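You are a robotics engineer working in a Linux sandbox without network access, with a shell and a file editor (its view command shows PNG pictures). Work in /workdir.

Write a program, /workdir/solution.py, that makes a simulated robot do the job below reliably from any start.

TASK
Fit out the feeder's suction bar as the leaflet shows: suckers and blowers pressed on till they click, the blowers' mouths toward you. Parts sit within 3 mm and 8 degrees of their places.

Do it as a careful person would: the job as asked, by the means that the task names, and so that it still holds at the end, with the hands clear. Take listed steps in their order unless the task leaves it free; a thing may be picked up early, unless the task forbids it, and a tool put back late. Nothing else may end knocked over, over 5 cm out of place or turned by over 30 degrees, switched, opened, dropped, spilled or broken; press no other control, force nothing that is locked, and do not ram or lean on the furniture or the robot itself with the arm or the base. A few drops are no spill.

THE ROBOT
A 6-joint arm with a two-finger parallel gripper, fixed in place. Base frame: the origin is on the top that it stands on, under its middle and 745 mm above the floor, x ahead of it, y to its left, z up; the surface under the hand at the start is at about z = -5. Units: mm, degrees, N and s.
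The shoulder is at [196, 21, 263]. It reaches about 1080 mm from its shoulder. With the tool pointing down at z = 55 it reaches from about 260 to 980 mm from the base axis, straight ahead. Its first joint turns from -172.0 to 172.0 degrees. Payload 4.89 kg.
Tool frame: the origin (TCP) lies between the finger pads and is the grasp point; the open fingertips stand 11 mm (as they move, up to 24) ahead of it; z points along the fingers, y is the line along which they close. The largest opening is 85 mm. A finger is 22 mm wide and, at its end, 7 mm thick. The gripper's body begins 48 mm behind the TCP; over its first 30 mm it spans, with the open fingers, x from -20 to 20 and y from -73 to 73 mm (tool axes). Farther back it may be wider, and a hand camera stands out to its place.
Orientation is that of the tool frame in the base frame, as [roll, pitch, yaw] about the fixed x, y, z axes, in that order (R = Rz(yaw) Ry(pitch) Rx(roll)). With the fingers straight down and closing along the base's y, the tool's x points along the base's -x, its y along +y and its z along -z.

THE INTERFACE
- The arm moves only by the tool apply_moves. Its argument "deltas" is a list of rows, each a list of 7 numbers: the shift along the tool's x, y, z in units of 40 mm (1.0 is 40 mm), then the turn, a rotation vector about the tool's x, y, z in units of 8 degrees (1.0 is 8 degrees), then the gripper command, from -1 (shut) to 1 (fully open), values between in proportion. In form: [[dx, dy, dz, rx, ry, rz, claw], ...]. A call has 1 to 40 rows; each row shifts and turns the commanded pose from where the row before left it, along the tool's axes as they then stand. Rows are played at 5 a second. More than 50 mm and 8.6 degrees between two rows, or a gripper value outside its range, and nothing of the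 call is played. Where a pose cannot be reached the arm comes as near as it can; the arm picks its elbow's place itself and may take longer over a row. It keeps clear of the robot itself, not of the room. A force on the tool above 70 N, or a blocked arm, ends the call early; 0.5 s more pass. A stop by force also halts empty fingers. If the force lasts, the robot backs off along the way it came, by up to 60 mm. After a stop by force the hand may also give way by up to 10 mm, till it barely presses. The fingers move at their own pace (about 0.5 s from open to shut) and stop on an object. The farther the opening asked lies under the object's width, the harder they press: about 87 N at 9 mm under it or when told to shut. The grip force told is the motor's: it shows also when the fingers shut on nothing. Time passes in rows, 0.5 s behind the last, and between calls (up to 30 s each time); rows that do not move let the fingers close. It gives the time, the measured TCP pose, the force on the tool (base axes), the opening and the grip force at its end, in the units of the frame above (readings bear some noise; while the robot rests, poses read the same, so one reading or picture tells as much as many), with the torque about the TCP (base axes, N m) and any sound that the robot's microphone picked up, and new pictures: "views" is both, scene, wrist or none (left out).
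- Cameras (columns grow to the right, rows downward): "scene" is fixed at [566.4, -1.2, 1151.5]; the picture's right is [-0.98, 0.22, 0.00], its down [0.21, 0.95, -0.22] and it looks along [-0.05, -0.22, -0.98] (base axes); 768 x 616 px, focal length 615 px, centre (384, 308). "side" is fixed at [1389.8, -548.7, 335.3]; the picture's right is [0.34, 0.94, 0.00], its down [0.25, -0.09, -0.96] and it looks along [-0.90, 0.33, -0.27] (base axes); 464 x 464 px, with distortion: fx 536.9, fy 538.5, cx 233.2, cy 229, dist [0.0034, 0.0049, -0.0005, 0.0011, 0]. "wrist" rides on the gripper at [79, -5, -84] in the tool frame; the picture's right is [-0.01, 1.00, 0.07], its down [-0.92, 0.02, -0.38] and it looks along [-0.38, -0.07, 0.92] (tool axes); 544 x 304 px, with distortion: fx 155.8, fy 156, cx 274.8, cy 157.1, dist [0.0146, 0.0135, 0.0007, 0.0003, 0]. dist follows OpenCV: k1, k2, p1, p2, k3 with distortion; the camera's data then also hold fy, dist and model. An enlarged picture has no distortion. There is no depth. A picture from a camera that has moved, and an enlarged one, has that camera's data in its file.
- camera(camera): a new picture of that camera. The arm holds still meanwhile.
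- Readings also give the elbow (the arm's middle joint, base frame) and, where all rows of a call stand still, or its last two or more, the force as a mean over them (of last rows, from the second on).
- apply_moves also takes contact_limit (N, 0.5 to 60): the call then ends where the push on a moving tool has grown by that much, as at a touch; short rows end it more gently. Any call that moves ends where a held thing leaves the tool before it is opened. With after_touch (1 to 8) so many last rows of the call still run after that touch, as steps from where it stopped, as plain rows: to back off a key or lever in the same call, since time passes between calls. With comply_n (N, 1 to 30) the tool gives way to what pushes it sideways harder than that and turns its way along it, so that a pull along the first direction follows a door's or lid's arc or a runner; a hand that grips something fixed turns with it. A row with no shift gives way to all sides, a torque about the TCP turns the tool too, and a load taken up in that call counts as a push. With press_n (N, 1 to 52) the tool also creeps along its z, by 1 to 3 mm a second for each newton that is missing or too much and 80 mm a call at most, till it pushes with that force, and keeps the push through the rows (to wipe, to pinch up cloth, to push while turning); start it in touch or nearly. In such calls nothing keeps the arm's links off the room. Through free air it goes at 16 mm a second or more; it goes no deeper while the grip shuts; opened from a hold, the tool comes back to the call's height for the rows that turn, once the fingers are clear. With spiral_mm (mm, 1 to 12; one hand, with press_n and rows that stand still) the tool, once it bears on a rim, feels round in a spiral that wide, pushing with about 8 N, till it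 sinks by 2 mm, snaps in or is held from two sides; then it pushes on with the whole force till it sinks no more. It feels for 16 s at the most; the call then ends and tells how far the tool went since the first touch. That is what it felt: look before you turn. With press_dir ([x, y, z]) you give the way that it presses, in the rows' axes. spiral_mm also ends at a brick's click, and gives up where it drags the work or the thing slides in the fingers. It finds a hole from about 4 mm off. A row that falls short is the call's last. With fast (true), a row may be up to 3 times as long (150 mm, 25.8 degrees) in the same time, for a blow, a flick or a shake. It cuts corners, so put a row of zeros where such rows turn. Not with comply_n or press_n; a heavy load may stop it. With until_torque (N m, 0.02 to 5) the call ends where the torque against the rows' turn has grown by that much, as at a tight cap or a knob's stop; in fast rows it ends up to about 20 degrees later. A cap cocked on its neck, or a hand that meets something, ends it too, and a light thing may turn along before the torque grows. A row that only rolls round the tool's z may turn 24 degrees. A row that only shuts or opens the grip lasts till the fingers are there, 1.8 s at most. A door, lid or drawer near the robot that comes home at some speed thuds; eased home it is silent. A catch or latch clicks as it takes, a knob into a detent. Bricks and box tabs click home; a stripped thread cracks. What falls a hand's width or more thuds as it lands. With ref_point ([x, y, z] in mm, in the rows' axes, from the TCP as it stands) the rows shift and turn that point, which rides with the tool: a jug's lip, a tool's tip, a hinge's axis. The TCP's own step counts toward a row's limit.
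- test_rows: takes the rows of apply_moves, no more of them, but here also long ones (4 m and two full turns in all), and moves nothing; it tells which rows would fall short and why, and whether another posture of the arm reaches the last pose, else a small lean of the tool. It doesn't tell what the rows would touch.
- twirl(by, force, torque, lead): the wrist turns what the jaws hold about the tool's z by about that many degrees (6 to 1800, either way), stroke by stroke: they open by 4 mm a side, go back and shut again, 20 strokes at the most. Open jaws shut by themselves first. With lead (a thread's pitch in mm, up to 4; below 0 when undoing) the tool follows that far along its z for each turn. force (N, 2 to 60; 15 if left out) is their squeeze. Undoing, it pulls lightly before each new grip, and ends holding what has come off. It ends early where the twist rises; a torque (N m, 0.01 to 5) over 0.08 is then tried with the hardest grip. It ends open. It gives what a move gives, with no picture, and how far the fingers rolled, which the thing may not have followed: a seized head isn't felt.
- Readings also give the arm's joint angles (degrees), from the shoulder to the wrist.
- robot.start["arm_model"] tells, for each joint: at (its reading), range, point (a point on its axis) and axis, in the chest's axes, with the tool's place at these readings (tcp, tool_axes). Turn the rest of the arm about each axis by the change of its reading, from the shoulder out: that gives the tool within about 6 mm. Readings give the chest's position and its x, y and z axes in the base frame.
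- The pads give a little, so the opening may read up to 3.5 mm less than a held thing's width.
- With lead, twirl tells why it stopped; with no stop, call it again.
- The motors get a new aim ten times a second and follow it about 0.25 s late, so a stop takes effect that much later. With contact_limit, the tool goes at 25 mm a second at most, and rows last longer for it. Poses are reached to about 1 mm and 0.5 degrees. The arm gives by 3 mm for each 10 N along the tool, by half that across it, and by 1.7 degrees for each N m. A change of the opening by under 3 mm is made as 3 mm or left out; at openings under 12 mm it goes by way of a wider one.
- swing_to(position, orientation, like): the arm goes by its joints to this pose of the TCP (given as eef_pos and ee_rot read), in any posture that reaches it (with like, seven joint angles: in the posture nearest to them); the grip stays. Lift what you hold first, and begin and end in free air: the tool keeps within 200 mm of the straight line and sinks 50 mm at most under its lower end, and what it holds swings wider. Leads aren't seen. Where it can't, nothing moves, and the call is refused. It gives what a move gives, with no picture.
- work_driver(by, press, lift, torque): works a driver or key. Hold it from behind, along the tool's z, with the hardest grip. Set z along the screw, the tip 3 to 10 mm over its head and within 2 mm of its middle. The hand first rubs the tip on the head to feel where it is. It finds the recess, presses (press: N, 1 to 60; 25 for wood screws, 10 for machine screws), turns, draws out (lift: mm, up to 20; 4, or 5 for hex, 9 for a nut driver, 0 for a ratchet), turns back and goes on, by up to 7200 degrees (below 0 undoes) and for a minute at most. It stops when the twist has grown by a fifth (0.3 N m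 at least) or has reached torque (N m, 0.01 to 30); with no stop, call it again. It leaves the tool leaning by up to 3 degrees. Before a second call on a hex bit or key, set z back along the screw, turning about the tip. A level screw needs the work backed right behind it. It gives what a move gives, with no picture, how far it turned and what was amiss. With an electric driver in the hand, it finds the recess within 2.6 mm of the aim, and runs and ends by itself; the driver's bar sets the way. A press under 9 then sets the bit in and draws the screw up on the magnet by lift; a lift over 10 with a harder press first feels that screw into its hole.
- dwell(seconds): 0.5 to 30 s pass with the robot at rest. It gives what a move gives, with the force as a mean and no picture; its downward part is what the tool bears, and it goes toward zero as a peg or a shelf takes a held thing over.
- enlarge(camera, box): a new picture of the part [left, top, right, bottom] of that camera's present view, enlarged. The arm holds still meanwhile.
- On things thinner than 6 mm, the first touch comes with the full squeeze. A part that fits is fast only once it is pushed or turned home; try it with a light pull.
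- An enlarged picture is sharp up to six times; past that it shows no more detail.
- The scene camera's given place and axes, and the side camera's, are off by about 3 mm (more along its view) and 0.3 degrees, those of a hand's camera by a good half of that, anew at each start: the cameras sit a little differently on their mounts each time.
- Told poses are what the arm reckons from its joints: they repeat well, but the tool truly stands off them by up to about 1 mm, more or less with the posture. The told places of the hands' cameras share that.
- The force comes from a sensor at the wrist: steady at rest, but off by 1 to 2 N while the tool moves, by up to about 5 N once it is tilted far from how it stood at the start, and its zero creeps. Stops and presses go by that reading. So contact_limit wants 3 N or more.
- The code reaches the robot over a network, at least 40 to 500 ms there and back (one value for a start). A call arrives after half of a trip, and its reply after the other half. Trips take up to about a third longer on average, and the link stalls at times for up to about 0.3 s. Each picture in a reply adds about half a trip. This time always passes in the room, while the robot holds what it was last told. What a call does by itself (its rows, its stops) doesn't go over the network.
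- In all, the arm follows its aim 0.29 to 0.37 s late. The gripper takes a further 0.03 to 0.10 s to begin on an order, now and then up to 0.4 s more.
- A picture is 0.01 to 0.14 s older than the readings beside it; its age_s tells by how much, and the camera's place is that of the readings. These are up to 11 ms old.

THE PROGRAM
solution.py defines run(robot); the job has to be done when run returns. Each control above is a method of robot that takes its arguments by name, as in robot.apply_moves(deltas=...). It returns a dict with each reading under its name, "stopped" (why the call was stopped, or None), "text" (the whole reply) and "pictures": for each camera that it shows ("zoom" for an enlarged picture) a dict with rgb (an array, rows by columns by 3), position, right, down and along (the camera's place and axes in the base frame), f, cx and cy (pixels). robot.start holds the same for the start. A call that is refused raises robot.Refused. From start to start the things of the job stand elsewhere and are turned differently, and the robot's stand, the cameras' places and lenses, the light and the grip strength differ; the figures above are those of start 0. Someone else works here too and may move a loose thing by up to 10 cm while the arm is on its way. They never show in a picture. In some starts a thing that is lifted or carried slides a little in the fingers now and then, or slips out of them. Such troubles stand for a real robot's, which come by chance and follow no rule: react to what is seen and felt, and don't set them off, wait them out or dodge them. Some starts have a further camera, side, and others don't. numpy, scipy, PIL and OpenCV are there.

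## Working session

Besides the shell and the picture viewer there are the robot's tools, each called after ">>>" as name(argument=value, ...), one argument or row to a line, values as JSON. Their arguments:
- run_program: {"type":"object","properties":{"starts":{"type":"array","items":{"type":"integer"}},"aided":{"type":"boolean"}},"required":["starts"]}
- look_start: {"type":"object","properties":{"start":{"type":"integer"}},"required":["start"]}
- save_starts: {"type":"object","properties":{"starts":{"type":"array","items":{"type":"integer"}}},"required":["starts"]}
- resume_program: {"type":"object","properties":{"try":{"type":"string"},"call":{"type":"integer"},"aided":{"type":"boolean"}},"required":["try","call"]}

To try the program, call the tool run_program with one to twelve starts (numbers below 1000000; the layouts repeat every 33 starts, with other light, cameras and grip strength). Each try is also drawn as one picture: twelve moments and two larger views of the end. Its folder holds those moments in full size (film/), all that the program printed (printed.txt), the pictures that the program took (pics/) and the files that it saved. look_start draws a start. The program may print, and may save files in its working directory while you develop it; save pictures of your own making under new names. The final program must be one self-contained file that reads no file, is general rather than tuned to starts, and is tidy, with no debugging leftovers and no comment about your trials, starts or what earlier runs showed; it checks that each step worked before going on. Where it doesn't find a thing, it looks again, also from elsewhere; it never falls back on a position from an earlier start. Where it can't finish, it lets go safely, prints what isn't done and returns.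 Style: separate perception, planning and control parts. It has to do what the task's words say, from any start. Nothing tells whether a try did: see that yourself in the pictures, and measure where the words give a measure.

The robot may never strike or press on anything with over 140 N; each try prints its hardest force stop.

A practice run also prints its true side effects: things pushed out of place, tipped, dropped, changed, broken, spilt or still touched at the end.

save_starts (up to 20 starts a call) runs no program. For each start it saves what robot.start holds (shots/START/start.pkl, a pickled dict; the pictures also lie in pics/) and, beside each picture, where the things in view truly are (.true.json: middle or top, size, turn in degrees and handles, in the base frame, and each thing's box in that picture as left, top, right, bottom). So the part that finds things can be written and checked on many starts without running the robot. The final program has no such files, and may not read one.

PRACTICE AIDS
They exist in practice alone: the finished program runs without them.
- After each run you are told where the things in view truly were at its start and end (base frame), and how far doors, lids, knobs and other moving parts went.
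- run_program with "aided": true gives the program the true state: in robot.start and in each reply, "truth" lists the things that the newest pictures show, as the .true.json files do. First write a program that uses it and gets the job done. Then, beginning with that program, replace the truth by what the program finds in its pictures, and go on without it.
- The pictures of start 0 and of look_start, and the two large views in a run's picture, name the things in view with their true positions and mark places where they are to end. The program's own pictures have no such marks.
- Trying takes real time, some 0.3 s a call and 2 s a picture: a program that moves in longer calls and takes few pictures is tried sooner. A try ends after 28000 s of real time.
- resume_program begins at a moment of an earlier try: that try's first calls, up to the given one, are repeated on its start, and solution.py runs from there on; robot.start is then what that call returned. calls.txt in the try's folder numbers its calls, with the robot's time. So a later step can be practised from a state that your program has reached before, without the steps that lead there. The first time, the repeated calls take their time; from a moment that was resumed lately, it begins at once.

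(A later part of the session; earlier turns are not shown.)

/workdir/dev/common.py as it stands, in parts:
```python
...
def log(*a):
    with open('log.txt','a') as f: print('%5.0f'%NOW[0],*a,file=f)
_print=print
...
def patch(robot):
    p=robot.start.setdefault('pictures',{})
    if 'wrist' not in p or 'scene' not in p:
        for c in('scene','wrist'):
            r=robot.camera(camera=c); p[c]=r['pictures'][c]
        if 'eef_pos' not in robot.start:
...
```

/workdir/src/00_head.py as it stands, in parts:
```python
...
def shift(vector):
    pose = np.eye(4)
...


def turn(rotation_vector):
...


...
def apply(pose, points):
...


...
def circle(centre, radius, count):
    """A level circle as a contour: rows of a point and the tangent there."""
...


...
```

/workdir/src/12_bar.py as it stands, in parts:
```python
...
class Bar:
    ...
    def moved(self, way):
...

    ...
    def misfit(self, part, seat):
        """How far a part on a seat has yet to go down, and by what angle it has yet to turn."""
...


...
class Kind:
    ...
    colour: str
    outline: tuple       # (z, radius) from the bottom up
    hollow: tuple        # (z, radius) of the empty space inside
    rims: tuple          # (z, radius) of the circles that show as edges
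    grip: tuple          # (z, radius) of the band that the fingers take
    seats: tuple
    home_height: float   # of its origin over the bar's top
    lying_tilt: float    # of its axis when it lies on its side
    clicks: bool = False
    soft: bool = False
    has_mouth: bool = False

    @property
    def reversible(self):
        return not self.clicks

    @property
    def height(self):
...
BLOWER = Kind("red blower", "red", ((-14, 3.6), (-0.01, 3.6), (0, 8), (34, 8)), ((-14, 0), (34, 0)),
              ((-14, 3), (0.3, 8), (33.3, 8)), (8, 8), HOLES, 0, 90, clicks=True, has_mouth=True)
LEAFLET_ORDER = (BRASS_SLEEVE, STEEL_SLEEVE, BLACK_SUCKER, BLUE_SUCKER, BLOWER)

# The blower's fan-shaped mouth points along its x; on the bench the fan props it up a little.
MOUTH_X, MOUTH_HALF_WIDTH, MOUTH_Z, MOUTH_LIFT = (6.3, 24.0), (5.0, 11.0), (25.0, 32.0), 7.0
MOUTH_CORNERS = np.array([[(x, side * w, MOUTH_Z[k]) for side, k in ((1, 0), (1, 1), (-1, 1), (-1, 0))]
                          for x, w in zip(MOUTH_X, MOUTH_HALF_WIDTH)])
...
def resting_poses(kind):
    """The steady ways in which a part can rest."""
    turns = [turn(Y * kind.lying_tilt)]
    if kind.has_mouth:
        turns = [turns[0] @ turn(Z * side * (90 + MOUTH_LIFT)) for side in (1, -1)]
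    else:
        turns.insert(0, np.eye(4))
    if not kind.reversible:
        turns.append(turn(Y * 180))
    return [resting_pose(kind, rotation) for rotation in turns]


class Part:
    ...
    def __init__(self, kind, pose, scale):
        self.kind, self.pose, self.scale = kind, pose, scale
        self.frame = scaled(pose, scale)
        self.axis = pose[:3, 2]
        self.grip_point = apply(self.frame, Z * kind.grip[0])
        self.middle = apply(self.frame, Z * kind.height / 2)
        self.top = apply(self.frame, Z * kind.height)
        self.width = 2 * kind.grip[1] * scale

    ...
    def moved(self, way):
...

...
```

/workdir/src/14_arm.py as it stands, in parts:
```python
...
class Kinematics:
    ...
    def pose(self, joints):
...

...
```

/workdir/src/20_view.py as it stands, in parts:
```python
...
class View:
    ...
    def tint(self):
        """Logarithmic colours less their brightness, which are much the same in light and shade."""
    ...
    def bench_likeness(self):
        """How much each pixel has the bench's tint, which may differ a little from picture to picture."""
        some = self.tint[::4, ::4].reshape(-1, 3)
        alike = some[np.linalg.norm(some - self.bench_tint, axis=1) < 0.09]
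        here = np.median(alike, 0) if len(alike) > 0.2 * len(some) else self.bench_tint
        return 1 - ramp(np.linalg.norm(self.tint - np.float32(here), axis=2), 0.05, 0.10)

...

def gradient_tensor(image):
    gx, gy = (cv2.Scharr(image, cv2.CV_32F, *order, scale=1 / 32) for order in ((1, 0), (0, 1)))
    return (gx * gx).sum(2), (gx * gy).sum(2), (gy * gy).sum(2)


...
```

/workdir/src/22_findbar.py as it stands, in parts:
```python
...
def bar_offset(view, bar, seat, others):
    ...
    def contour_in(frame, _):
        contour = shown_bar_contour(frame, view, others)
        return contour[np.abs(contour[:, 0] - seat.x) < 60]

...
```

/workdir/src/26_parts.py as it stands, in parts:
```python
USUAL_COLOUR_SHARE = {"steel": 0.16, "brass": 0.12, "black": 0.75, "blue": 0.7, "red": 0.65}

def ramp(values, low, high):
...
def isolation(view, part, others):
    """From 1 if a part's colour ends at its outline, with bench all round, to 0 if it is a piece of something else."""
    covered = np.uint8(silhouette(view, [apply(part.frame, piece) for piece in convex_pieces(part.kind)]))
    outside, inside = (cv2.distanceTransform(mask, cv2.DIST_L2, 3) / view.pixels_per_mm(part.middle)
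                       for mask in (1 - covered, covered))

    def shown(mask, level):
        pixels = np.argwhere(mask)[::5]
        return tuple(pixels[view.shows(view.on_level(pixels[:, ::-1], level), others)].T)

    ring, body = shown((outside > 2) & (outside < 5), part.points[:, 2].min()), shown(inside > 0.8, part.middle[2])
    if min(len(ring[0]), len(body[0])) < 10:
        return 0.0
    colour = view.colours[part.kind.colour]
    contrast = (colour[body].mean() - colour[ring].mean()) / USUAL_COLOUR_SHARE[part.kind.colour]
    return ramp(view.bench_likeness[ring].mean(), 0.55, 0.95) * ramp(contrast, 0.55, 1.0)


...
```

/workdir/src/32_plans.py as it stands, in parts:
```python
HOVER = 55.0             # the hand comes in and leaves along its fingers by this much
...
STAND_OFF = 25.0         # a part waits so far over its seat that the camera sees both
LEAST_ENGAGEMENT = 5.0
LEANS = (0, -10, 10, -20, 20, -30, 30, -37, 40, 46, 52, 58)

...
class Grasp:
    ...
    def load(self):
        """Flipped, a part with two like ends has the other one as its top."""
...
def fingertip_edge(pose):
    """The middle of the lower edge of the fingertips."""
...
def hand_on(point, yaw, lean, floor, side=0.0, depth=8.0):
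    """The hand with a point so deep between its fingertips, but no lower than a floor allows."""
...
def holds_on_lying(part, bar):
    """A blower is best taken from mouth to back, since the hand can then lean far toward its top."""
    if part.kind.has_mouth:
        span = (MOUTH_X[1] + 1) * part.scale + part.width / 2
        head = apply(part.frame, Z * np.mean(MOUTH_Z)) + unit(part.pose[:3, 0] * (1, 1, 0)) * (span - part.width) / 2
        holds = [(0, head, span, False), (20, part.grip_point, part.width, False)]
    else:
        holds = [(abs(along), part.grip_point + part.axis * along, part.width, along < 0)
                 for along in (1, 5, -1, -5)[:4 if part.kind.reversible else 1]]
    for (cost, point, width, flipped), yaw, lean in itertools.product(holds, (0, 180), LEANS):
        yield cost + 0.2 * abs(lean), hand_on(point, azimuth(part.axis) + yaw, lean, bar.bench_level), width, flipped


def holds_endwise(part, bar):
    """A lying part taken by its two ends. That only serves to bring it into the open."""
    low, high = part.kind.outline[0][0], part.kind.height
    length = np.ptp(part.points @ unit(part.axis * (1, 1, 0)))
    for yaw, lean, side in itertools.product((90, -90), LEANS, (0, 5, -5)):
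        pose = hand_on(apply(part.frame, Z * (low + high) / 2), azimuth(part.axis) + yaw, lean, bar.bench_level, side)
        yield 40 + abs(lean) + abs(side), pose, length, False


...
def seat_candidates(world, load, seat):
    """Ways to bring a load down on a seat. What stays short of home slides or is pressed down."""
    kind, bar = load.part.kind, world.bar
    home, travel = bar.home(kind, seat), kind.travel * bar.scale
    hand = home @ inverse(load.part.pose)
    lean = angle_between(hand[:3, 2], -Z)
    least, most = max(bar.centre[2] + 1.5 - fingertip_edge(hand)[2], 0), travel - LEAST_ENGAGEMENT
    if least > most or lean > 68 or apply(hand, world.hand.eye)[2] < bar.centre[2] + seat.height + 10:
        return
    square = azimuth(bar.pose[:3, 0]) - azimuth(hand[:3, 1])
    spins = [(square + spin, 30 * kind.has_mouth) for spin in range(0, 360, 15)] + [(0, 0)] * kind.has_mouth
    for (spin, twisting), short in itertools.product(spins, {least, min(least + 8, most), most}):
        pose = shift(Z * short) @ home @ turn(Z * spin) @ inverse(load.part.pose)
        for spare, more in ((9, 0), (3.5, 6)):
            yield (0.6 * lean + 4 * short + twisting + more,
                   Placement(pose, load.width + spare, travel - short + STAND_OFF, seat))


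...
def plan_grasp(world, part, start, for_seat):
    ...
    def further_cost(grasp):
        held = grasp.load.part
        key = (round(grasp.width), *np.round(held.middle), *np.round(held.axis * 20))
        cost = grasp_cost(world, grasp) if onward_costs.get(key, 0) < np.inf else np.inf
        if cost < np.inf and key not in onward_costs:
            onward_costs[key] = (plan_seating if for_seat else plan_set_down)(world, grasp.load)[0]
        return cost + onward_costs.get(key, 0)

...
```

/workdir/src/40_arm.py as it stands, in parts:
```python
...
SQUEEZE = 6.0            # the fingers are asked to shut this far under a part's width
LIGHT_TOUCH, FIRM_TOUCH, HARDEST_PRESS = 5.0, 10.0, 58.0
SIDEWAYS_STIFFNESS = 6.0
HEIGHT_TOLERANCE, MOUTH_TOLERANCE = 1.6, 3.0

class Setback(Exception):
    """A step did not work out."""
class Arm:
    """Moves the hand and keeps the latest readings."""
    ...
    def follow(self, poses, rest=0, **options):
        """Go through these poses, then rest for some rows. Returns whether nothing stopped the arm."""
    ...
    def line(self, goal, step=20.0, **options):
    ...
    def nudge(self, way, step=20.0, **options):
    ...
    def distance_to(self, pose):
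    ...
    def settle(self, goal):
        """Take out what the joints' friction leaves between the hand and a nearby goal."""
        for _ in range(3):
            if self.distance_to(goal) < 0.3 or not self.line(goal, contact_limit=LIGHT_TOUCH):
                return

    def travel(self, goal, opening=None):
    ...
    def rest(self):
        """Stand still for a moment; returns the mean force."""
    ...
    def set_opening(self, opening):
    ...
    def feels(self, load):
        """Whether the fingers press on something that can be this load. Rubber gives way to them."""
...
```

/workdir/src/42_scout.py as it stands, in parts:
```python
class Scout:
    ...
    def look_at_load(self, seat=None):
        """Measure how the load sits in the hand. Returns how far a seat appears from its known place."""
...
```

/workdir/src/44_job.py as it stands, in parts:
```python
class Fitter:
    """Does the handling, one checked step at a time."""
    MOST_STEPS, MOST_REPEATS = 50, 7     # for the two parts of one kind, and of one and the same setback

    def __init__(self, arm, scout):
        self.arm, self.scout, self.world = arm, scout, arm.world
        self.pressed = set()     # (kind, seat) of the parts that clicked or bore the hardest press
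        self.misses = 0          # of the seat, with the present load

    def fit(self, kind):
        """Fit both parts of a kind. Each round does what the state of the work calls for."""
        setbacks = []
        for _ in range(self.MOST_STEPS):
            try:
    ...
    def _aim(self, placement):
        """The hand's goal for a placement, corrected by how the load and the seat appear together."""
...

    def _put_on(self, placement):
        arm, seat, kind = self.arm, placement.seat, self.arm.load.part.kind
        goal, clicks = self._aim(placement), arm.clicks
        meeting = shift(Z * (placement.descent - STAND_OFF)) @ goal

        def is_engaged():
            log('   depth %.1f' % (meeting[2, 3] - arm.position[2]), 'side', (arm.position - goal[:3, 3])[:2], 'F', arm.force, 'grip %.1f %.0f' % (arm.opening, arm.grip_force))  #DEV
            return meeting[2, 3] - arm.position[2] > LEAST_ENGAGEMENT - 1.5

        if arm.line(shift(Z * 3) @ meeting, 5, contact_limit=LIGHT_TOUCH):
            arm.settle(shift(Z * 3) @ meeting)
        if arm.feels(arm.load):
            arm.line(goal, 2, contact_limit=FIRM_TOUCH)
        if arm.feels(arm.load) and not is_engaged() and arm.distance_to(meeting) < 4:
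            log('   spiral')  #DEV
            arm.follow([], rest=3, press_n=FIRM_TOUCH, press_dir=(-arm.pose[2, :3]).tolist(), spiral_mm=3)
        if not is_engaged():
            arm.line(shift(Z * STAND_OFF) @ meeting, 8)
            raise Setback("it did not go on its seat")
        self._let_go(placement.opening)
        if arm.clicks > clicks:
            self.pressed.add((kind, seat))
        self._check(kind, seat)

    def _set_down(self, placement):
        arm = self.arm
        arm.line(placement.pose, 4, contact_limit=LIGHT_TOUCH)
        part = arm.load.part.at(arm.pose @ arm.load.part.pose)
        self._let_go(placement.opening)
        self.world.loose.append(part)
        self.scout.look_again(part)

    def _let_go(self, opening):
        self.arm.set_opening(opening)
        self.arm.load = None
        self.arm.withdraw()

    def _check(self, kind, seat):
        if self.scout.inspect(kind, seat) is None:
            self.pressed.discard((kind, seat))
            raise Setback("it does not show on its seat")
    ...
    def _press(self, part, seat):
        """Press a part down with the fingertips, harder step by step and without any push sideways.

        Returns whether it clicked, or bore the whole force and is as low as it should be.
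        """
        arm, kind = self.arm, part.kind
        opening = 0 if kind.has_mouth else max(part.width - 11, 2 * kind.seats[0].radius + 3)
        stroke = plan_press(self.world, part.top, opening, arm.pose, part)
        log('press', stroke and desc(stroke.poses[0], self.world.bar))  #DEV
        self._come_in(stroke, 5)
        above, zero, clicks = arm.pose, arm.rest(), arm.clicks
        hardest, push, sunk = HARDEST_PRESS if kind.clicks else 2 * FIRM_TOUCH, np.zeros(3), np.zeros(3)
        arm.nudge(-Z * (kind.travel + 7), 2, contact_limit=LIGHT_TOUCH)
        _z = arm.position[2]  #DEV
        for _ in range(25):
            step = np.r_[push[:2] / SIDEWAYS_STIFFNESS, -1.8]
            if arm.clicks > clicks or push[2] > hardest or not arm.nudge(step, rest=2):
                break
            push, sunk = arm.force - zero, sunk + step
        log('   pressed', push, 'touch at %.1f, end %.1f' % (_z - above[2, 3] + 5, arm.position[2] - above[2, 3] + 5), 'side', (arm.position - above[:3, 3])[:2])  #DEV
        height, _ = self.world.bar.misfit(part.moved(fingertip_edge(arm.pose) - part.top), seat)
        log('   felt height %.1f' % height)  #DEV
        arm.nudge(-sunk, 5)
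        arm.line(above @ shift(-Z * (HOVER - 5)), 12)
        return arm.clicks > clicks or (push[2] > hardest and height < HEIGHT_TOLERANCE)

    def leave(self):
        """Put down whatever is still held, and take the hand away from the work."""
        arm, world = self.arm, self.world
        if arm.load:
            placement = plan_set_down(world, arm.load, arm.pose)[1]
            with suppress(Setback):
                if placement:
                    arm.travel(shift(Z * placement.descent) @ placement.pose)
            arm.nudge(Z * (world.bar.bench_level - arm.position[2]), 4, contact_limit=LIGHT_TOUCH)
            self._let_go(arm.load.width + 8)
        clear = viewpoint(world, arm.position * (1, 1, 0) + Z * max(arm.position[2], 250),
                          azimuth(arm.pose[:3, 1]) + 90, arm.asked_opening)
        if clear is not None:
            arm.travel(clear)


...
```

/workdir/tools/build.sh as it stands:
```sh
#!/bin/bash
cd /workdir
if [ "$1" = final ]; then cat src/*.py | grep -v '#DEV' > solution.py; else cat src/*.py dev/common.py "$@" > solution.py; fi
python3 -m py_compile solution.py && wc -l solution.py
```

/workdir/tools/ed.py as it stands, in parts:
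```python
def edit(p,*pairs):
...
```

```bash
cd /workdir && cp -r src /tmp/src_bak2 && cat tools/ed.py && cat > /tmp/e.py <<'E'
exec(open('/workdir/tools/ed.py').read())
edit('26_parts.py',
('''USUAL_COLOUR_SHARE = {"steel": 0.16, "brass": 0.12, "black": 0.75, "blue": 0.7, "red": 0.65}''',
'''# By how much a part has more of its colour than the ground round it: too little, and enough.
COLOUR_CONTRASTS = {"steel": (0.11, 0.18), "brass": (0.07, 0.14), "black": (0.1, 0.5),
                    "blue": (0.35, 0.7), "red": (0.3, 0.6)}'''),
('''    contrast = (colour[body].mean() - colour[ring].mean()) / USUAL_COLOUR_SHARE[part.kind.colour]
    return ramp(view.bench_likeness[ring].mean(), 0.55, 0.95) * ramp(contrast, 0.55, 1.0)''',
'''    contrast = ramp(colour[body].mean() - colour[ring].mean(), *COLOUR_CONTRASTS[part.kind.colour])
    is_close = np.linalg.norm(view.eye - part.middle) < 290     # from close by, the bench's tint varies with the spot
    ground = likeness(view.tint[ring], np.median(view.tint[ring], 0)) if is_close else view.bench_likeness[ring]
    return ramp(ground.mean(), 0.55, 0.95) * contrast'''))
edit('20_view.py',
('''        return 1 - ramp(np.linalg.norm(self.tint - np.float32(here), axis=2), 0.05, 0.10)''','''        return likeness(self.tint, here)'''),
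('''def gradient_tensor(image):''','''def likeness(tints, tint):
    return 1 - ramp(np.linalg.norm(tints - np.float32(tint), axis=-1), 0.05, 0.10)


def gradient_tensor(image):'''))
edit('22_findbar.py',('seat.x) < 60]','seat.x) < 80]'))
edit('12_bar.py',
('''    clicks: bool = False
''','''    engagement: float = 5.0     # it is brought at least so far on its seat before the fingers let go
    clicks: bool = False
'''),
('HOLES, 0, 90, clicks=True, has_mouth=True)','HOLES, 0, 90, engagement=7.0, clicks=True, has_mouth=True)'),
('''# The blower's fan-shaped mouth points along its x; on the bench the fan props it up a little.
MOUTH_X, MOUTH_HALF_WIDTH, MOUTH_Z, MOUTH_LIFT = (6.3, 24.0), (5.0, 11.0), (25.0, 32.0), 7.0
''','''# The blower's fan-shaped mouth points along its x. On its side, the fan rolls it a little; mouth down, it tilts it.
MOUTH_X, MOUTH_HALF_WIDTH, MOUTH_Z = (6.3, 24.0), (5.0, 11.0), (25.0, 32.0)
MOUTH_LIFT, MOUTH_DOWN_TILT = 7.0, 62.0
'''),
('''for side in (1, -1)]
    else:
        turns.insert''','''for side in (1, -1)] + [turn(Y * MOUTH_DOWN_TILT)]
    else:
        turns.insert'''))
edit('32_plans.py',
('LEAST_ENGAGEMENT = 5.0\n',''),
('travel - LEAST_ENGAGEMENT','travel - kind.engagement'),
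('''    if part.kind.has_mouth:
        span =''','''    if part.kind.has_mouth and part.pose[2, 0] < -0.5:
        holds = [(0, apply(part.frame, Z * z), part.width, False) for z in (part.kind.grip[0], 18, 27)]
    elif part.kind.has_mouth:
        span ='''),
('''"""A blower is best taken''','''"""A blower on its side is best taken'''),
('''        key = (round(grasp.width), *np.round(held.middle), *np.round(held.axis * 20))
''','''        mouth = held.pose[:3, 0] * part.kind.has_mouth
        key = (round(grasp.width), *np.round(held.middle), *np.round(held.axis * 20), *np.round(mouth * 5))
'''))
edit('40_arm.py',
('''LIGHT_TOUCH, FIRM_TOUCH, HARDEST_PRESS = 5.0, 10.0, 58.0
SIDEWAYS_STIFFNESS = 6.0
''','''LIGHT_TOUCH, FIRM_TOUCH, HELD_PRESS, HARDEST_PRESS = 5.0, 10.0, 19.0, 58.0
STIFFNESS = 6.0          # of the arm at its stiffest, in N/mm
'''),
('''        """Take out what the joints' friction leaves between the hand and a nearby goal."""
        for _ in range(3):
            if self.distance_to(goal) < 0.3 or not self.line(goal, contact_limit=LIGHT_TOUCH):
                return
''','''        """Take out what the joints' friction leaves between the hand, or its load's foot, and a nearby goal."""
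        point = self.load.part.foot if self.load else np.zeros(3)
        for _ in range(6):
            miss = apply(goal, point) - apply(self.pose, point)
            if np.linalg.norm(miss) < 0.3 or not self.nudge(miss, contact_limit=LIGHT_TOUCH):
                return

    def push_down(self, zero, force, floor=-np.inf):
        """Push down step by step, yielding sideways, up to a click, a force or a level; then ease off.

        zero is what the force reads in free air. Returns the last push and the pose under it.
        """
        clicks, push = self.clicks, np.zeros(3)
        for _ in range(25):
            if self.clicks > clicks or push[2] > force or self.position[2] < floor:
                break
            if not self.nudge(np.r_[push[:2] / STIFFNESS, -1.8], rest=2):
                break
            push = self.force - zero
        deepest = self.pose
        for _ in range(8):
            if self.force[2] - zero[2] < 3 or not self.nudge((self.force - zero) / STIFFNESS, 5, rest=2):
                break
        return push[2], deepest
'''))
edit('12_bar.py',('''        self.top = apply(self.frame, Z * kind.height)
''','''        self.foot, self.top = apply(self.frame, [Z * kind.outline[0][0], Z * kind.height])
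'''))
edit('32_plans.py',('''    low, high = part.kind.outline[0][0], part.kind.height
''',''),('hand_on(apply(part.frame, Z * (low + high) / 2), azimuth','hand_on((part.foot + part.top) / 2, azimuth'))
edit('44_job.py',
('    def _put_on(self, placement):','    def _set_down(self, placement):','''    def _put_on(self, placement):
        arm, seat, kind = self.arm, placement.seat, self.arm.load.part.kind
        if kind.has_mouth:
            arm.set_opening(0)
        goal, clicks = self._aim(placement), arm.clicks
        meeting = shift(Z * (placement.descent - STAND_OFF)) @ goal
        depth = self._plug_in(meeting, goal) if kind.has_mouth else self._slip_on(meeting, goal)
        log('   depth %.1f' % depth, 'side', (arm.position - goal[:3, 3])[:2], 'F', arm.force, 'grip %.1f %.0f' % (arm.opening, arm.grip_force))  #DEV
        if depth < self.SECURE_SHARE * kind.engagement:
            arm.line(shift(Z * STAND_OFF) @ meeting, 8)
            raise Setback("it did not go on its seat")
        self._let_go(placement.opening)
        if arm.clicks > clicks:
            self.pressed.add((kind, seat))
        self._check(kind, seat)

    def _poise(self, meeting):
        """Bring the load to just over where it meets its seat. Returns whether it is still held."""
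        over = shift(Z * 3) @ meeting
        if self.arm.line(over, 5, contact_limit=LIGHT_TOUCH):
            self.arm.settle(over)
        return self.arm.feels(self.arm.load)

    def _slip_on(self, meeting, goal):
        """Lower the load over its stem, feeling round if it catches. Returns how far it went on."""
        arm = self.arm
        if self._poise(meeting):
            arm.line(goal, 2, contact_limit=FIRM_TOUCH)
        if arm.feels(arm.load) and -4 < meeting[2, 3] - arm.position[2] < self.SECURE_SHARE * arm.load.part.kind.engagement:
            log('   spiral at %.1f' % (meeting[2, 3] - arm.position[2]))  #DEV
            arm.follow([], rest=3, press_n=FIRM_TOUCH, press_dir=(-arm.pose[2, :3]).tolist(), spiral_mm=3)
        return meeting[2, 3] - arm.position[2]

    def _plug_in(self, meeting, goal):
        """Dab for the hole round where it was seen, and push the load's pin in. Returns how deep that went."""
        arm, wanted, rim = self.arm, self.arm.load.part.kind.engagement, []
        for aside in self.DAB_PATTERN:
            if not self._poise(shift(aside) @ meeting):
                break
            zero = arm.rest()
            arm.line(shift(aside) @ goal, 1.5, contact_limit=LIGHT_TOUCH)
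            touch = meeting[2, 3] - arm.position[2]
            if not rim or touch > min(rim) + 1.2:
                _p = arm.push_down(zero, HELD_PRESS + 4 * (self.misses - 1), meeting[2, 3] - wanted)
                log('   pushed %.0f to %.1f' % (_p[0], meeting[2, 3] - _p[1][2, 3]))  #DEV
            log('   dab', aside, 'touch %.1f now %.1f' % (touch, meeting[2, 3] - arm.position[2]), 'side', (apply(arm.pose, arm.load.part.foot) - apply(goal, arm.load.part.foot))[:2])  #DEV
            if meeting[2, 3] - arm.position[2] > self.SECURE_SHARE * wanted:
                with suppress(Setback):
                    self.scout.look_at_load()
                return self.world.bar.centre[2] - apply(arm.pose, arm.load.part.foot)[2]
            rim.append(touch)
            arm.nudge(Z * (meeting[2, 3] + 6 - arm.position[2]))
        return 0.0

'''),
('''        hardest, push, sunk =''','''    def leave(self):''','''        hardest = HARDEST_PRESS if kind.clicks else 2 * FIRM_TOUCH
        arm.nudge(-Z * (kind.travel + 7), 2, contact_limit=LIGHT_TOUCH)
        _z = arm.position[2]  #DEV
        push, deepest = arm.push_down(zero, hardest if arm.clicks == clicks else -1)
        log('   pressed %.0f' % push, 'touch at %.1f, end %.1f' % (_z - above[2, 3] + 5, deepest[2, 3] - above[2, 3] + 5), 'side', (deepest - above)[:2, 3])  #DEV
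        height, _ = self.world.bar.misfit(part.moved(fingertip_edge(deepest) - part.top), seat)
        log('   felt height %.1f' % height)  #DEV
        arm.nudge(Z * 6)
        arm.line(above @ shift(-Z * (HOVER - 5)), 12)
        return arm.clicks > clicks or (push > hardest and height < HEIGHT_TOLERANCE)

'''),
('''of one and the same setback
''','''of one and the same setback
    SECURE_SHARE = 0.7                   # of its kind's engagement, at which a part stays on its seat
    DAB_PATTERN = np.vstack([circle((0, 0, 0), 1.3 * ring, max(6 * ring, 1))[:, :3] for ring in range(3)])
'''))
E
python3 /tmp/e.py; grep -n "_set_down(self\|def leave" src/44_job.py; grep -n -B3 -A12 "77\|left the tool" runs/016_start8/log.txt | sed -n 1,50p | grep -v fit0
```

```text
def edit(p,*pairs):
    p='/workdir/src/'+p if '/' not in p else p
    s=open(p).read()
    for pr in pairs:
        if len(pr)==2:
            assert s.count(pr[0])==1,(p,pr[0],s.count(pr[0])); s=s.replace(*pr)
        else:
            i=s.index(pr[0]); j=s.index(pr[1],i+1) if pr[1] else len(s); s=s[:i]+pr[2]+s[j:]
    open(p,'w').write(s)
200:    def _set_down(self, placement):
272:    def leave(self):
18-   57    lead scene blue [ 643. -386.] merit 0.80 
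20-   57    lead scene blue [ 957. -422.] merit 0.00 
22:   57    lead scene red [ 489. -502.] merit 0.77 
24-   57    lead scene red [ 545. -402.] merit 0.65 
26-   57    lead scene steel [ 507. -356.] merit 0.49 
28-   57    lead scene steel [ 227. -252.] merit 0.54 
30-   57    lead wrist brass [ 341. -408.] merit 0.46 
32-   57    lead wrist black [ 357. -258.] merit 0.69 
34-   57    lead wrist black [ 621. -432.] merit 0.00 
--
44-   81    lead scene black [ 125. -182.] merit 0.00 
46:   81    lead scene black [  77. -178.] merit 0.00 
48-   81    lead scene black [1063. -542.] merit 0.00 
50-   90    lead scene black [ 447. -228.] merit 0.78 ERR [ 1.3  0.3 -0.1] tilt 0/0
51-   90 fetch brass [ 340.4 -409.8    3.8] tilt 0 yaw 75 lean 0 w 21
53-   99    hover [ 340.6 -410.     3.8] moved [ 0.3 -0.2  0. ] merit 0.83 
54-  109    grip 21.1 of 21.4, 47 N [0.3 0.5 0.8]
55-  111 deliver 125 yaw 90 lean 0 descent 59.0
56-  113       held kept [-0.   0.5 -0. ] ang 0.0 sup 0.83 squash 1.00
57-  113       held slid [ 0.   0.5 -0.1] ang 0.5 sup 0.85 squash 1.00
--
124-  258 fetch black [ 447.3 -228.7    1.9] tilt 0 yaw -90 lean 0 w 35
126-  266    hover [ 446.  -229.4    1.9] moved [-1.3 -0.7  0. ] merit 0.90 
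127:  277    grip 28.8 of 35.0, 8 N [-0.3  0.5  1.8]
128-  279 deliver 125 yaw -105 lean 0 descent 33.7
129-  281       held kept [ 0.3 -0.1  0.2] ang 0.0 sup 0.69 squash 0.84
130-  281       held slid [ 0.3 -0.1  0.5] ang 0.5 sup 0.74 squash 0.84
132-  281    load 
133-  281    aim: bar [-0.2 -0.1  0. ] hand [-0.3  0.1 -0.2] [-0.  0. -0.]
134-  290    depth 7.3 side [ 0.  -0.5] F [0.1 1.  2.8] grip 34.7 40
135-  290    depth 7.3 side [ 0.  -0.5] F [0.1 1.  2.8] grip 34.7 40
137-  294    seated: height 1.8 angle 0.0 
138-  294 press yaw -105 lean 0
```

```bash
cd /workdir; grep -n "COLOUR_CONTRASTS\|def likeness\|def push_down\|def _plug_in\|MOUTH_DOWN_TILT\|engagement" src/*.py | cut -c1-150; sed -n 138,150p runs/016_start8/log.txt | grep -v fit0; grep -n '!!' runs/016_start8/log.txt | head; grep -n -i "stop" runs/016_start8/calls.txt | head
```

```text
src/12_bar.py:75:    engagement: float = 5.0     # it is brought at least so far on its seat before the fingers let go
src/12_bar.py:119:              ((-14, 3), (0.3, 8), (33.3, 8)), (8, 8), HOLES, 0, 90, engagement=7.0, clicks=True, has_mouth=True)
src/12_bar.py:124:MOUTH_LIFT, MOUTH_DOWN_TILT = 7.0, 62.0
src/12_bar.py:185:        turns = [turns[0] @ turn(Z * side * (90 + MOUTH_LIFT)) for side in (1, -1)] + [turn(Y * MOUTH_DOWN_TILT)]
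src/20_view.py:127:def likeness(tints, tint):
src/26_parts.py:2:COLOUR_CONTRASTS = {"steel": (0.11, 0.18), "brass": (0.07, 0.14), "black": (0.1, 0.5),
src/26_parts.py:96:    contrast = ramp(colour[body].mean() - colour[ring].mean(), *COLOUR_CONTRASTS[part.kind.colour])
src/32_plans.py:152:    least, most = max(bar.centre[2] + 1.5 - fingertip_edge(hand)[2], 0), travel - kind.engagement
src/40_arm.py:77:    def push_down(self, zero, force, floor=-np.inf):
src/44_job.py:4:    SECURE_SHARE = 0.7                   # of its kind's engagement, at which a part stays on its seat
src/44_job.py:154:        if depth < self.SECURE_SHARE * kind.engagement:
src/44_job.py:174:        if arm.feels(arm.load) and -4 < meeting[2, 3] - arm.position[2] < self.SECURE_SHARE * arm.load.part.kind.engagement:
src/44_job.py:179:    def _plug_in(self, meeting, goal):
src/44_job.py:181:        arm, wanted, rim = self.arm, self.arm.load.part.kind.engagement, []
  294 press yaw -105 lean 0
  320    !! ['heard: snap'] 
  320    pressed [-1.4  0.2 40.7] touch at -0.2, end -1.8 side [0.  0.2]
  320    felt height -0.1
  322    !! [] stopped in row 5: the held thing left the tool; the commanded pose is now the measured one
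  324    seated: height 0.5 angle -0.0 
  324 fetch blue [ 640.8 -387.6    1.9] tilt 0 yaw -45 lean 0 w 27
  328    hover [ 639.  -387.2    1.9] moved [-1.7  0.4  0. ] merit 0.92 
  339    grip 23.2 of 27.2, 8 N [-0.   0.3  1.1]
  340 deliver 25 yaw -60 lean 0 descent 33.7
  344       held kept [0.4 0.5 0.3] ang 0.0 sup 0.69 squash 0.87
120:  254    !! ['heard: snap'] stopped in row 3: it sank and bears again, or is held from two sides; the commanded pose i
139:  320    !! ['heard: snap'] 
142:  322    !! [] stopped in row 5: the held thing left the tool; the commanded pose is now the measured one
160:  384    !! ['heard: snap'] stopped in row 3: the force on the tool passed its limit at 77 N (the readings are from af
169:  408    !! [] stopped in row 3: the held thing left the tool; the commanded pose is now the measured one
188:  470    !! ['heard: snap'] 
260:  692    !! [] stopped in row 3: the held thing left the tool; the commanded pose is now the measured one
298:  764    !! [] stopped in row 3: the held thing left the tool; the commanded pose is now the measured one
315:  833    !! [] stopped in row 3: the held thing left the tool; the commanded pose is now the measured one
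```

```bash
cd /workdir && sed -n 151,166p runs/016_start8/log.txt | grep -v fit0; tools/build.sh && python3 -c "import solution" && echo built
```

```text
  344       held slid [0.4 0.5 0.3] ang 0.3 sup 0.69 squash 0.87
  344    load 
  344    aim: bar [-0.2 -0.1  0. ] hand [-0.4 -0.5 -0.3] [ 0.  0. -0.]
  353    depth 7.2 side [-0.3 -0.1] F [-0.2 -0.3  3.5] grip 27.2 39
  353    depth 7.2 side [-0.3 -0.1] F [-0.2 -0.3  3.5] grip 27.2 39
  356    seated: height 2.3 angle 0.0 
  356 press yaw -60 lean 0
  384    !! ['heard: snap'] stopped in row 3: the force on the tool passed its limit at 77 N (the readings are from af
  384    pressed [-0.7  2.7 39.3] touch at -0.8, end -1.8 side [-0.9  0.9]
  384    felt height 0.7
  388    seated: height 0.3 angle 0.0 
  388 fetch blue [ 228.1 -129.5    1.9] tilt 0 yaw -150 lean 30 w 27
2290 solution.py
built
```

>>> run_program(
  starts=[1,3,8,12],
  aided=true,
)

```text
start 1: the program ran to its end; ended at 744 s after 468 calls; force stops 2, the hardest at 118 N; side effects: none; picture: runs/022_start1/film.png
truly, at the start (base frame, mm): long brass sleeve middle [589.0, -95.0, 5.0], turned -53.0 degrees; short steel sleeve middle [341.0, 175.0, 0.0], turned -106.0 degrees; long brass sleeve middle [414.0, -93.0, 5.0], turned 117.0 degrees; short steel sleeve middle [423.0, 121.0, 0.0], turned 38.0 degrees; big black sucker middle [-11.0, 399.0, 3.0], turned -109.0 degrees; small blue sucker middle [260.0, -16.0, 3.0], turned -54.0 degrees; red blower middle [497.0, -242.0, 1.0], turned 133.0 degrees; big black sucker middle [137.0, 280.0, 3.0], turned -18.0 degrees; small blue sucker middle [442.0, 159.0, 3.0], turned 64.0 degrees; red blower middle [342.0, -78.0, 1.0], turned 139.0 degrees; leaflet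 middle [433.0, 377.0, 115.0], turned -30.0 degrees; drier bottle middle [168.0, 626.0, 103.0], turned -65.0 degrees
truly, at the end (base frame, mm): long brass sleeve middle [235.0, 159.0, 51.0], turned -54.0 degrees; short steel sleeve middle [347.0, 61.0, 46.0], turned -122.0 degrees; long brass sleeve middle [422.0, -5.0, 51.0], turned 117.0 degrees; short steel sleeve middle [310.0, 94.0, 46.0], turned 6.0 degrees; big black sucker middle [235.0, 159.0, 75.0], turned 177.0 degrees; small blue sucker middle [310.0, 94.0, 65.0], turned 66.0 degrees; red blower middle [379.0, 22.0, 48.0], turned -43.0 degrees; big black sucker middle [422.0, -4.0, 75.0], turned -94.0 degrees; small blue sucker middle [347.0, 61.0, 65.0], turned -56.0 degrees; red blower middle [267.0, 121.0, 48.0], turned -43.0 degrees; spray powder carton middle [711.0, 143.0, 92.0], turned -148.0 degrees; drilled block middle [656.0, -51.0, 12.0], turned -85.0 degrees; leaflet middle [433.0, 377.0, 115.0], turned -30.0 degrees
long brass sleeve: the fingers did not get hold of it
long brass sleeve: it is not where it was seen
red blower: it has shifted in the fingers
the suction bar is fitted out

start 3: the program ran to its end; ended at 733 s after 527 calls; force stops 0; side effects: none; picture: runs/022_start3/film.png
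truly, at the start (base frame, mm): long brass sleeve middle [568.0, 163.0, 10.0], turned 106.0 degrees; short steel sleeve middle [569.0, 115.0, 5.0], turned 121.0 degrees; long brass sleeve middle [477.0, 127.0, 10.0], turned 64.0 degrees; short steel sleeve middle [714.0, 19.0, 5.0], turned -13.0 degrees; big black sucker middle [479.0, -174.0, 8.0], turned 177.0 degrees; small blue sucker middle [433.0, -106.0, 8.0], turned 99.0 degrees; red blower middle [748.0, 114.0, 6.0], turned -69.0 degrees; big black sucker middle [672.0, -104.0, 8.0], turned -16.0 degrees; small blue sucker middle [517.0, 42.0, 8.0], turned -102.0 degrees; red blower middle [304.0, 169.0, 6.0], turned 3.0 degrees; leaflet middle [575.0, -286.0, 127.0], turned -170.0 degrees; drilled block middle [302.0, -111.0, 6.0], turned 41.0 degrees
truly, at the end (base frame, mm): long brass sleeve middle [659.0, 44.0, 55.0], turned 91.0 degrees; short steel sleeve middle [517.0, 8.0, 50.0], turned 105.0 degrees; long brass sleeve middle [422.0, -15.0, 55.0], turned 30.0 degrees; short steel sleeve middle [564.0, 20.0, 50.0], turned -15.0 degrees; big black sucker middle [422.0, -15.0, 79.0], turned -169.0 degrees; small blue sucker middle [564.0, 20.0, 69.0], turned 160.0 degrees; red blower middle [610.0, 39.0, 53.0], turned -165.0 degrees; big black sucker middle [660.0, 44.0, 79.0], turned -1.0 degrees; small blue sucker middle [517.0, 9.0, 69.0], turned -101.0 degrees; red blower middle [467.0, 5.0, 52.0], turned -166.0 degrees; drilled block middle [302.0, -111.0, 6.0], turned 41.0 degrees; leaflet middle [575.0, -286.0, 127.0], turned -170.0 degrees
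a short steel sleeve slipped out of the fingers
the suction bar is fitted out

start 8: the program ran to its end; ended at 928 s after 545 calls; force stops 1, the hardest at 89 N; side effects: none; picture: runs/022_start8/film.png
truly, at the start (base frame, mm): long brass sleeve middle [681.0, -552.0, 4.0], turned 20.0 degrees; short steel sleeve middle [225.0, -248.0, -1.0], turned -7.0 degrees; long brass sleeve middle [341.0, -410.0, 4.0], turned 6.0 degrees; short steel sleeve middle [507.0, -355.0, -1.0], turned -53.0 degrees; big black sucker middle [446.0, -229.0, 2.0], turned -177.0 degrees; small blue sucker middle [229.0, -129.0, 2.0], turned 102.0 degrees; red blower middle [543.0, -409.0, 0.0], turned 3.0 degrees; big black sucker middle [357.0, -261.0, 2.0], turned -117.0 degrees; small blue sucker middle [640.0, -387.0, 2.0], turned 169.0 degrees; red blower middle [496.0, -494.0, 0.0], turned 166.0 degrees
truly, at the end (base frame, mm): 
red blower: stopped in row 21: the held thing left the tool; the commanded pose is now the measured one
a red blower slipped out of the fingers
red blower: stopped in row 4: the held thing left the tool; the commanded pose is now the measured one
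a red blower slipped out of the fingers
the suction bar is fitted out

start 12: the program ran to its end; ended at 1002 s after 552 calls; force stops 0; side effects: none; picture: runs/022_start12/film.png
truly, at the start (base frame, mm): long brass sleeve middle [1004.0, -38.0, 3.0], turned 165.0 degrees; short steel sleeve middle [731.0, 51.0, -1.0], turned -21.0 degrees; long brass sleeve middle [364.0, -125.0, 3.0], turned 113.0 degrees; short steel sleeve middle [231.0, -285.0, -1.0], turned -90.0 degrees; big black sucker middle [960.0, 54.0, 1.0], turned -42.0 degrees; small blue sucker middle [479.0, -247.0, 1.0], turned 153.0 degrees; red blower middle [845.0, 41.0, -1.0], turned -79.0 degrees; big black sucker middle [737.0, -118.0, 1.0], turned -174.0 degrees; small blue sucker middle [504.0, -178.0, 1.0], turned -169.0 degrees; red blower middle [593.0, 8.0, -1.0], turned 5.0 degrees; leaflet middle [617.0, 195.0, 120.0], turned 19.0 degrees; drier bottle middle [309.0, 35.0, 102.0], turned -11.0 degrees; drilled block middle [837.0, 93.0, 0.0], turned 14.0 degrees
truly, at the end (base frame, mm): long brass sleeve middle [683.0, -47.0, 46.0], turned 149.0 degrees; short steel sleeve middle [592.0, -69.0, 42.0], turned -35.0 degrees; long brass sleeve middle [457.0, -103.0, 46.0], turned 148.0 degrees; short steel sleeve middle [547.0, -81.0, 42.0], turned 25.0 degrees; big black sucker middle [456.0, -102.0, 69.0], turned -72.0 degrees; small blue sucker middle [593.0, -69.0, 60.0], turned -178.0 degrees; red blower middle [503.0, -99.0, 44.0], turned 11.0 degrees; big black sucker middle [684.0, -47.0, 69.0], turned -175.0 degrees; small blue sucker middle [547.0, -80.0, 60.0], turned -154.0 degrees; red blower middle [640.0, -65.0, 44.0], turned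 16.0 degrees; leaflet middle [617.0, 195.0, 120.0], turned 19.0 degrees; drilled block middle [837.0, 94.0, 0.0], turned 14.0 degrees; drier bottle middle [309.0, 35.0, 102.0], turned -11.0 degrees
short steel sleeve: stopped in row 10: the held thing left the tool; the commanded pose is now the measured one
a short steel sleeve slipped out of the fingers
red blower: stopped in row 9: the held thing left the tool; the commanded pose is now the measured one
a red blower slipped out of the fingers
the suction bar is fitted out
```

```bash
cd /workdir && for s in 1 8; do echo == $s; grep -v 'fit[0-9]\|held ' runs/022_start$s/log.txt | grep -B4 -A3 'passed its limit' | cut -c1-200; done; echo; grep -h 'pressed [0-9]' runs/022_*/log.txt | cut -c1-90; grep -h -B1 -A0 'dab \[' runs/022_*/log.txt | cut -c1-120
```

```text
== 1
  538    load ERR [ 0.1 -0.2 -0.2] tilt 0/1 yaw -136/-43.0
  538    depth 7.7 side [-1.   0.2] F [2.2 1.7 0.9] grip 32.4 49
  542    seated: height 6.5 angle 1.1 ERR [ 0.1 -1.3  0.1] tilt 0/0 yaw -132/-43.0
  542 press yaw -75 lean 18
  569    !! ['heard: snap'] stopped in row 3: the force on the tool passed its limit at 92 N (the readings are from af
  571    pressed 32 touch at -0.3, end -6.3 side [1.4 0.7]
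  571    felt height -0.2
  574    seated: height 1.8 angle 2.2 ERR [-0.1 -1.2  1.5] tilt 0/0 yaw -133/-43.0
--
  669 twist -154 yaw -116 lean 0
  690    twisted, grip 15.7 [ 0.6 -0.3  0.1] None
  694    seated: height 6.3 angle 1.3 ERR [-0.4 -0.9 -0.1] tilt 0/0 yaw -132/-42.0
  694 press yaw 90 lean 0
  723    !! ['heard: snap'] stopped in row 3: the force on the tool passed its limit at 118 N (the readings are from a
  725    pressed 39 touch at -0.7, end -7.3 side [ 1.3 -0.6]
  725    felt height -0.4
  728    seated: height 0.2 angle 1.1 ERR [-0.2 -0.1 -0.2] tilt 0/0 yaw -132/-43.0
== 8
  662 twist -55 yaw -35 lean 0
  683    twisted, grip 15.7 [-0.4  0.2 -1.2] None
  686    seated: height 6.8 angle -1.0 
  686 press yaw -90 lean 0
  722    !! ['heard: snap'] stopped in row 3: the force on the tool passed its limit at 89 N (the readings are from af
  724    pressed 40 touch at 0.3, end -6.4 side [0.3 0.5]
  724    felt height -0.2
  727    seated: height 0.1 angle -1.3 

  307    pressed 12 touch at -0.3, end -1.4 side [-0.5  0.2]
  446    pressed 0 touch at 0.0, end 0.0 side [-0.1  0.1]
  571    pressed 32 touch at -0.3, end -6.3 side [1.4 0.7]
  725    pressed 39 touch at -0.7, end -7.3 side [ 1.3 -0.6]
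  411    pressed 41 touch at -0.6, end -2.2 side [ 0.6 -0.4]
  481    pressed 32 touch at -0.5, end -2.1 side [0.1 0. ]
  554    pressed 20 touch at 0.4, end -1.2 side [ 0.2 -0.3]
  640    pressed 32 touch at -0.8, end -2.2 side [0.1 0.2]
  840    pressed 13 touch at 0.0, end -5.4 side [ 0.4 -0.5]
  980    pressed 17 touch at -0.3, end -5.3 side [ 0.  -0.4]
  251    pressed 24 touch at -1.5, end -1.9 side [ 0.4 -0.1]
  325    pressed 12 touch at 0.5, end -0.8 side [ 0.4 -0.1]
  382    pressed 19 touch at 0.2, end -1.2 side [0.1 1. ]
  440    pressed 12 touch at 1.5, end -0.1 side [0.  0.6]
  495    pressed 16 touch at 0.9, end -0.4 side [-0.1  0. ]
  582    pressed 14 touch at 0.5, end -4.8 side [ 0.  -0.5]
  717    pressed 15 touch at 1.3, end -3.9 side [-0.5  0. ]
  313    pressed 26 touch at 0.5, end -1.4 side [ 0.  -0.6]
  403    pressed 38 touch at 0.7, end -1.5 side [-0.4  0.6]
  487    pressed 42 touch at -0.4, end -2.0 side [-0.8 -0.2]
  578    pressed 47 touch at -0.7, end -2.2 side [-0.3  0. ]
  724    pressed 40 touch at 0.3, end -6.4 side [0.3 0.5]
  908    pressed 36 touch at 1.1, end -5.6 side [ 0.1 -0.5]
  538    pushed 7 to 7.9
  538    dab [0. 0. 0.] touch 2.6 now 7.8 side [-0.6  0.2]
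--
  666    pushed 12 to 7.4
  666    dab [0. 0. 0.] touch 0.4 now 7.2 side [-0.1  0.7]
--
  799    pushed 7 to 7.0
  799    dab [0. 0. 0.] touch 4.8 now 6.9 side [ 0.2 -0.4]
--
  942    pushed 14 to 7.8
  942    dab [0. 0. 0.] touch 4.1 now 7.6 side [ 0.5 -0.2]
--
  538    pushed 6 to 7.3
  538    dab [0. 0. 0.] touch 4.7 now 7.3 side [-0.4 -0.6]
--
  665    pushed 7 to 7.9
  665    dab [0. 0. 0.] touch 5.4 now 7.9 side [0.3 0.5]
--
  658    pushed 12 to 7.5
  658    dab [0. 0. 0.] touch 1.8 now 7.4 side [0.4 0.7]
--
  842    pushed 18 to 7.4
  842    dab [0. 0. 0.] touch 2.9 now 7.3 side [-0.4 -0.8]
```

```bash
cd /workdir && awk '$2>692 && $2<728' runs/022_start1/calls.txt | tr '\n' ';'; cat > dev/e7.py <<'E'
def run(robot):
    patch(robot)
    arm = Arm(robot); arm.asked_opening=0
    p0=arm.pose; f0=arm.rest(); push=np.zeros(3)
    arm.nudge(-Z*20,2,contact_limit=5)
    for k in range(0,25):
        arm.nudge(np.r_[push[:2]/6,-1.8],rest=2); push=arm.force-f0
        _print(k,arm.position-p0[:3,3],'F',push,arm.stopped)
        if push[2]>58 or arm.clicks: break
E
tools/build.sh dev/e7.py
```

```text
429 692.2 s apply_moves;430 694.0 s apply_moves;431 694.2 s enlarge;432 696.3 s apply_moves;433 699.1 s apply_moves;434 700.2 s apply_moves;435 701.3 s apply_moves;436 702.3 s apply_moves;437 703.4 s apply_moves;438 704.5 s apply_moves;439 705.5 s apply_moves;440 707.0 s apply_moves;441 708.8 s apply_moves;442 710.3 s apply_moves;443 711.7 s apply_moves;444 713.2 s apply_moves;445 714.7 s apply_moves;446 716.2 s apply_moves;447 717.7 s apply_moves;448 719.1 s apply_moves;449 720.7 s apply_moves;450 722.1 s apply_moves;451 723.4 s apply_moves;452 725.0 s apply_moves;453 726.1 s apply_moves;454 727.9 s apply_moves;2299 solution.py
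```

>>> resume_program(
  try="022_start1",
  call=439,
  aided=true,
)

```text
start 1: the program ran to its end; ended at 723 s after 13 calls; force stops 2, the hardest at 92 N; side effects: sb blower0 is still touched; picture: runs/023_start1/film.png
truly, at the start (base frame, mm): long brass sleeve middle [589.0, -95.0, 5.0], turned -53.0 degrees; short steel sleeve middle [341.0, 175.0, 0.0], turned -106.0 degrees; long brass sleeve middle [414.0, -93.0, 5.0], turned 117.0 degrees; short steel sleeve middle [423.0, 121.0, 0.0], turned 38.0 degrees; big black sucker middle [-11.0, 399.0, 3.0], turned -109.0 degrees; small blue sucker middle [260.0, -16.0, 3.0], turned -54.0 degrees; red blower middle [497.0, -242.0, 1.0], turned 133.0 degrees; big black sucker middle [137.0, 280.0, 3.0], turned -18.0 degrees; small blue sucker middle [442.0, 159.0, 3.0], turned 64.0 degrees; red blower middle [342.0, -78.0, 1.0], turned 139.0 degrees; leaflet middle [433.0, 377.0, 115.0], turned -30.0 degrees; drier bottle middle [168.0, 626.0, 103.0], turned -65.0 degrees
truly, at the end (base frame, mm): long brass sleeve middle [235.0, 159.0, 51.0], turned -54.0 degrees; short steel sleeve middle [347.0, 61.0, 46.0], turned -122.0 degrees; long brass sleeve middle [422.0, -5.0, 51.0], turned 117.0 degrees; short steel sleeve middle [310.0, 94.0, 46.0], turned 6.0 degrees; big black sucker middle [235.0, 159.0, 75.0], turned 177.0 degrees; small blue sucker middle [310.0, 94.0, 65.0], turned 66.0 degrees; red blower middle [379.0, 22.0, 48.0], turned -43.0 degrees; big black sucker middle [422.0, -4.0, 75.0], turned -94.0 degrees; small blue sucker middle [347.0, 61.0, 65.0], turned -56.0 degrees; red blower middle [267.0, 121.0, 48.0], turned -43.0 degrees; drilled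 block middle [656.0, -51.0, 12.0], turned -85.0 degrees; spray powder carton middle [711.0, 143.0, 92.0], turned -148.0 degrees; leaflet middle [433.0, 377.0, 115.0], turned -30.0 degrees
0 [ 0.6 -0.3 -5.9] F [-0.4 -0.2  5.4] None
1 [ 0.3 -0.4 -5.9] F [0.  0.  8.6] None
2 [ 1.4 -0.9 -6.2] F [-0.7 -0.2 13.5] None
3 [ 1.7 -1.3 -6.5] F [-0.7 -0.  16.9] None
4 [ 1.  -0.9 -6.9] F [-0.8 -0.  22.5] None
5 [ 1.4 -1.1 -7.3] F [-0.7 -0.7 26.5] None
6 [ 1.8 -1.9 -7.9] F [-1.4  0.  31.7] None
7 [ 1.4 -1.7 -8.3] F [-0.6 -0.2 35.1] None
8 [  1.2  -1.  -12.1] F [-2.6  0.3 39.5] stopped in row 3: the force on the tool passed its limit at 81 N (the readings are from after the stop); the commanded pose is now the measured one
```

```bash
cd /workdir && cat > dev/e7.py <<'E'
def run(robot):
    patch(robot)
    arm = Arm(robot); arm.set_opening(24)
    goal=shift(-Z*20)@arm.pose
    arm.line(goal,4,contact_limit=5); arm.settle(goal)
    f0=arm.rest(); arm.set_opening(0)
    p0=arm.pose; push=np.zeros(3)
    for k in range(0,20):
        arm.nudge(np.r_[push[:2]/6,-1.8],rest=2); push=arm.force-f0
        _print(k,arm.position-p0[:3,3],'F',push,arm.grip_force,arm.clicks,(arm.stopped or '')[:70])
        if push[2]>62 or arm.position[2]<p0[2,3]-15: break
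E
tools/build.sh dev/e7.py
```

```text
2301 solution.py
```

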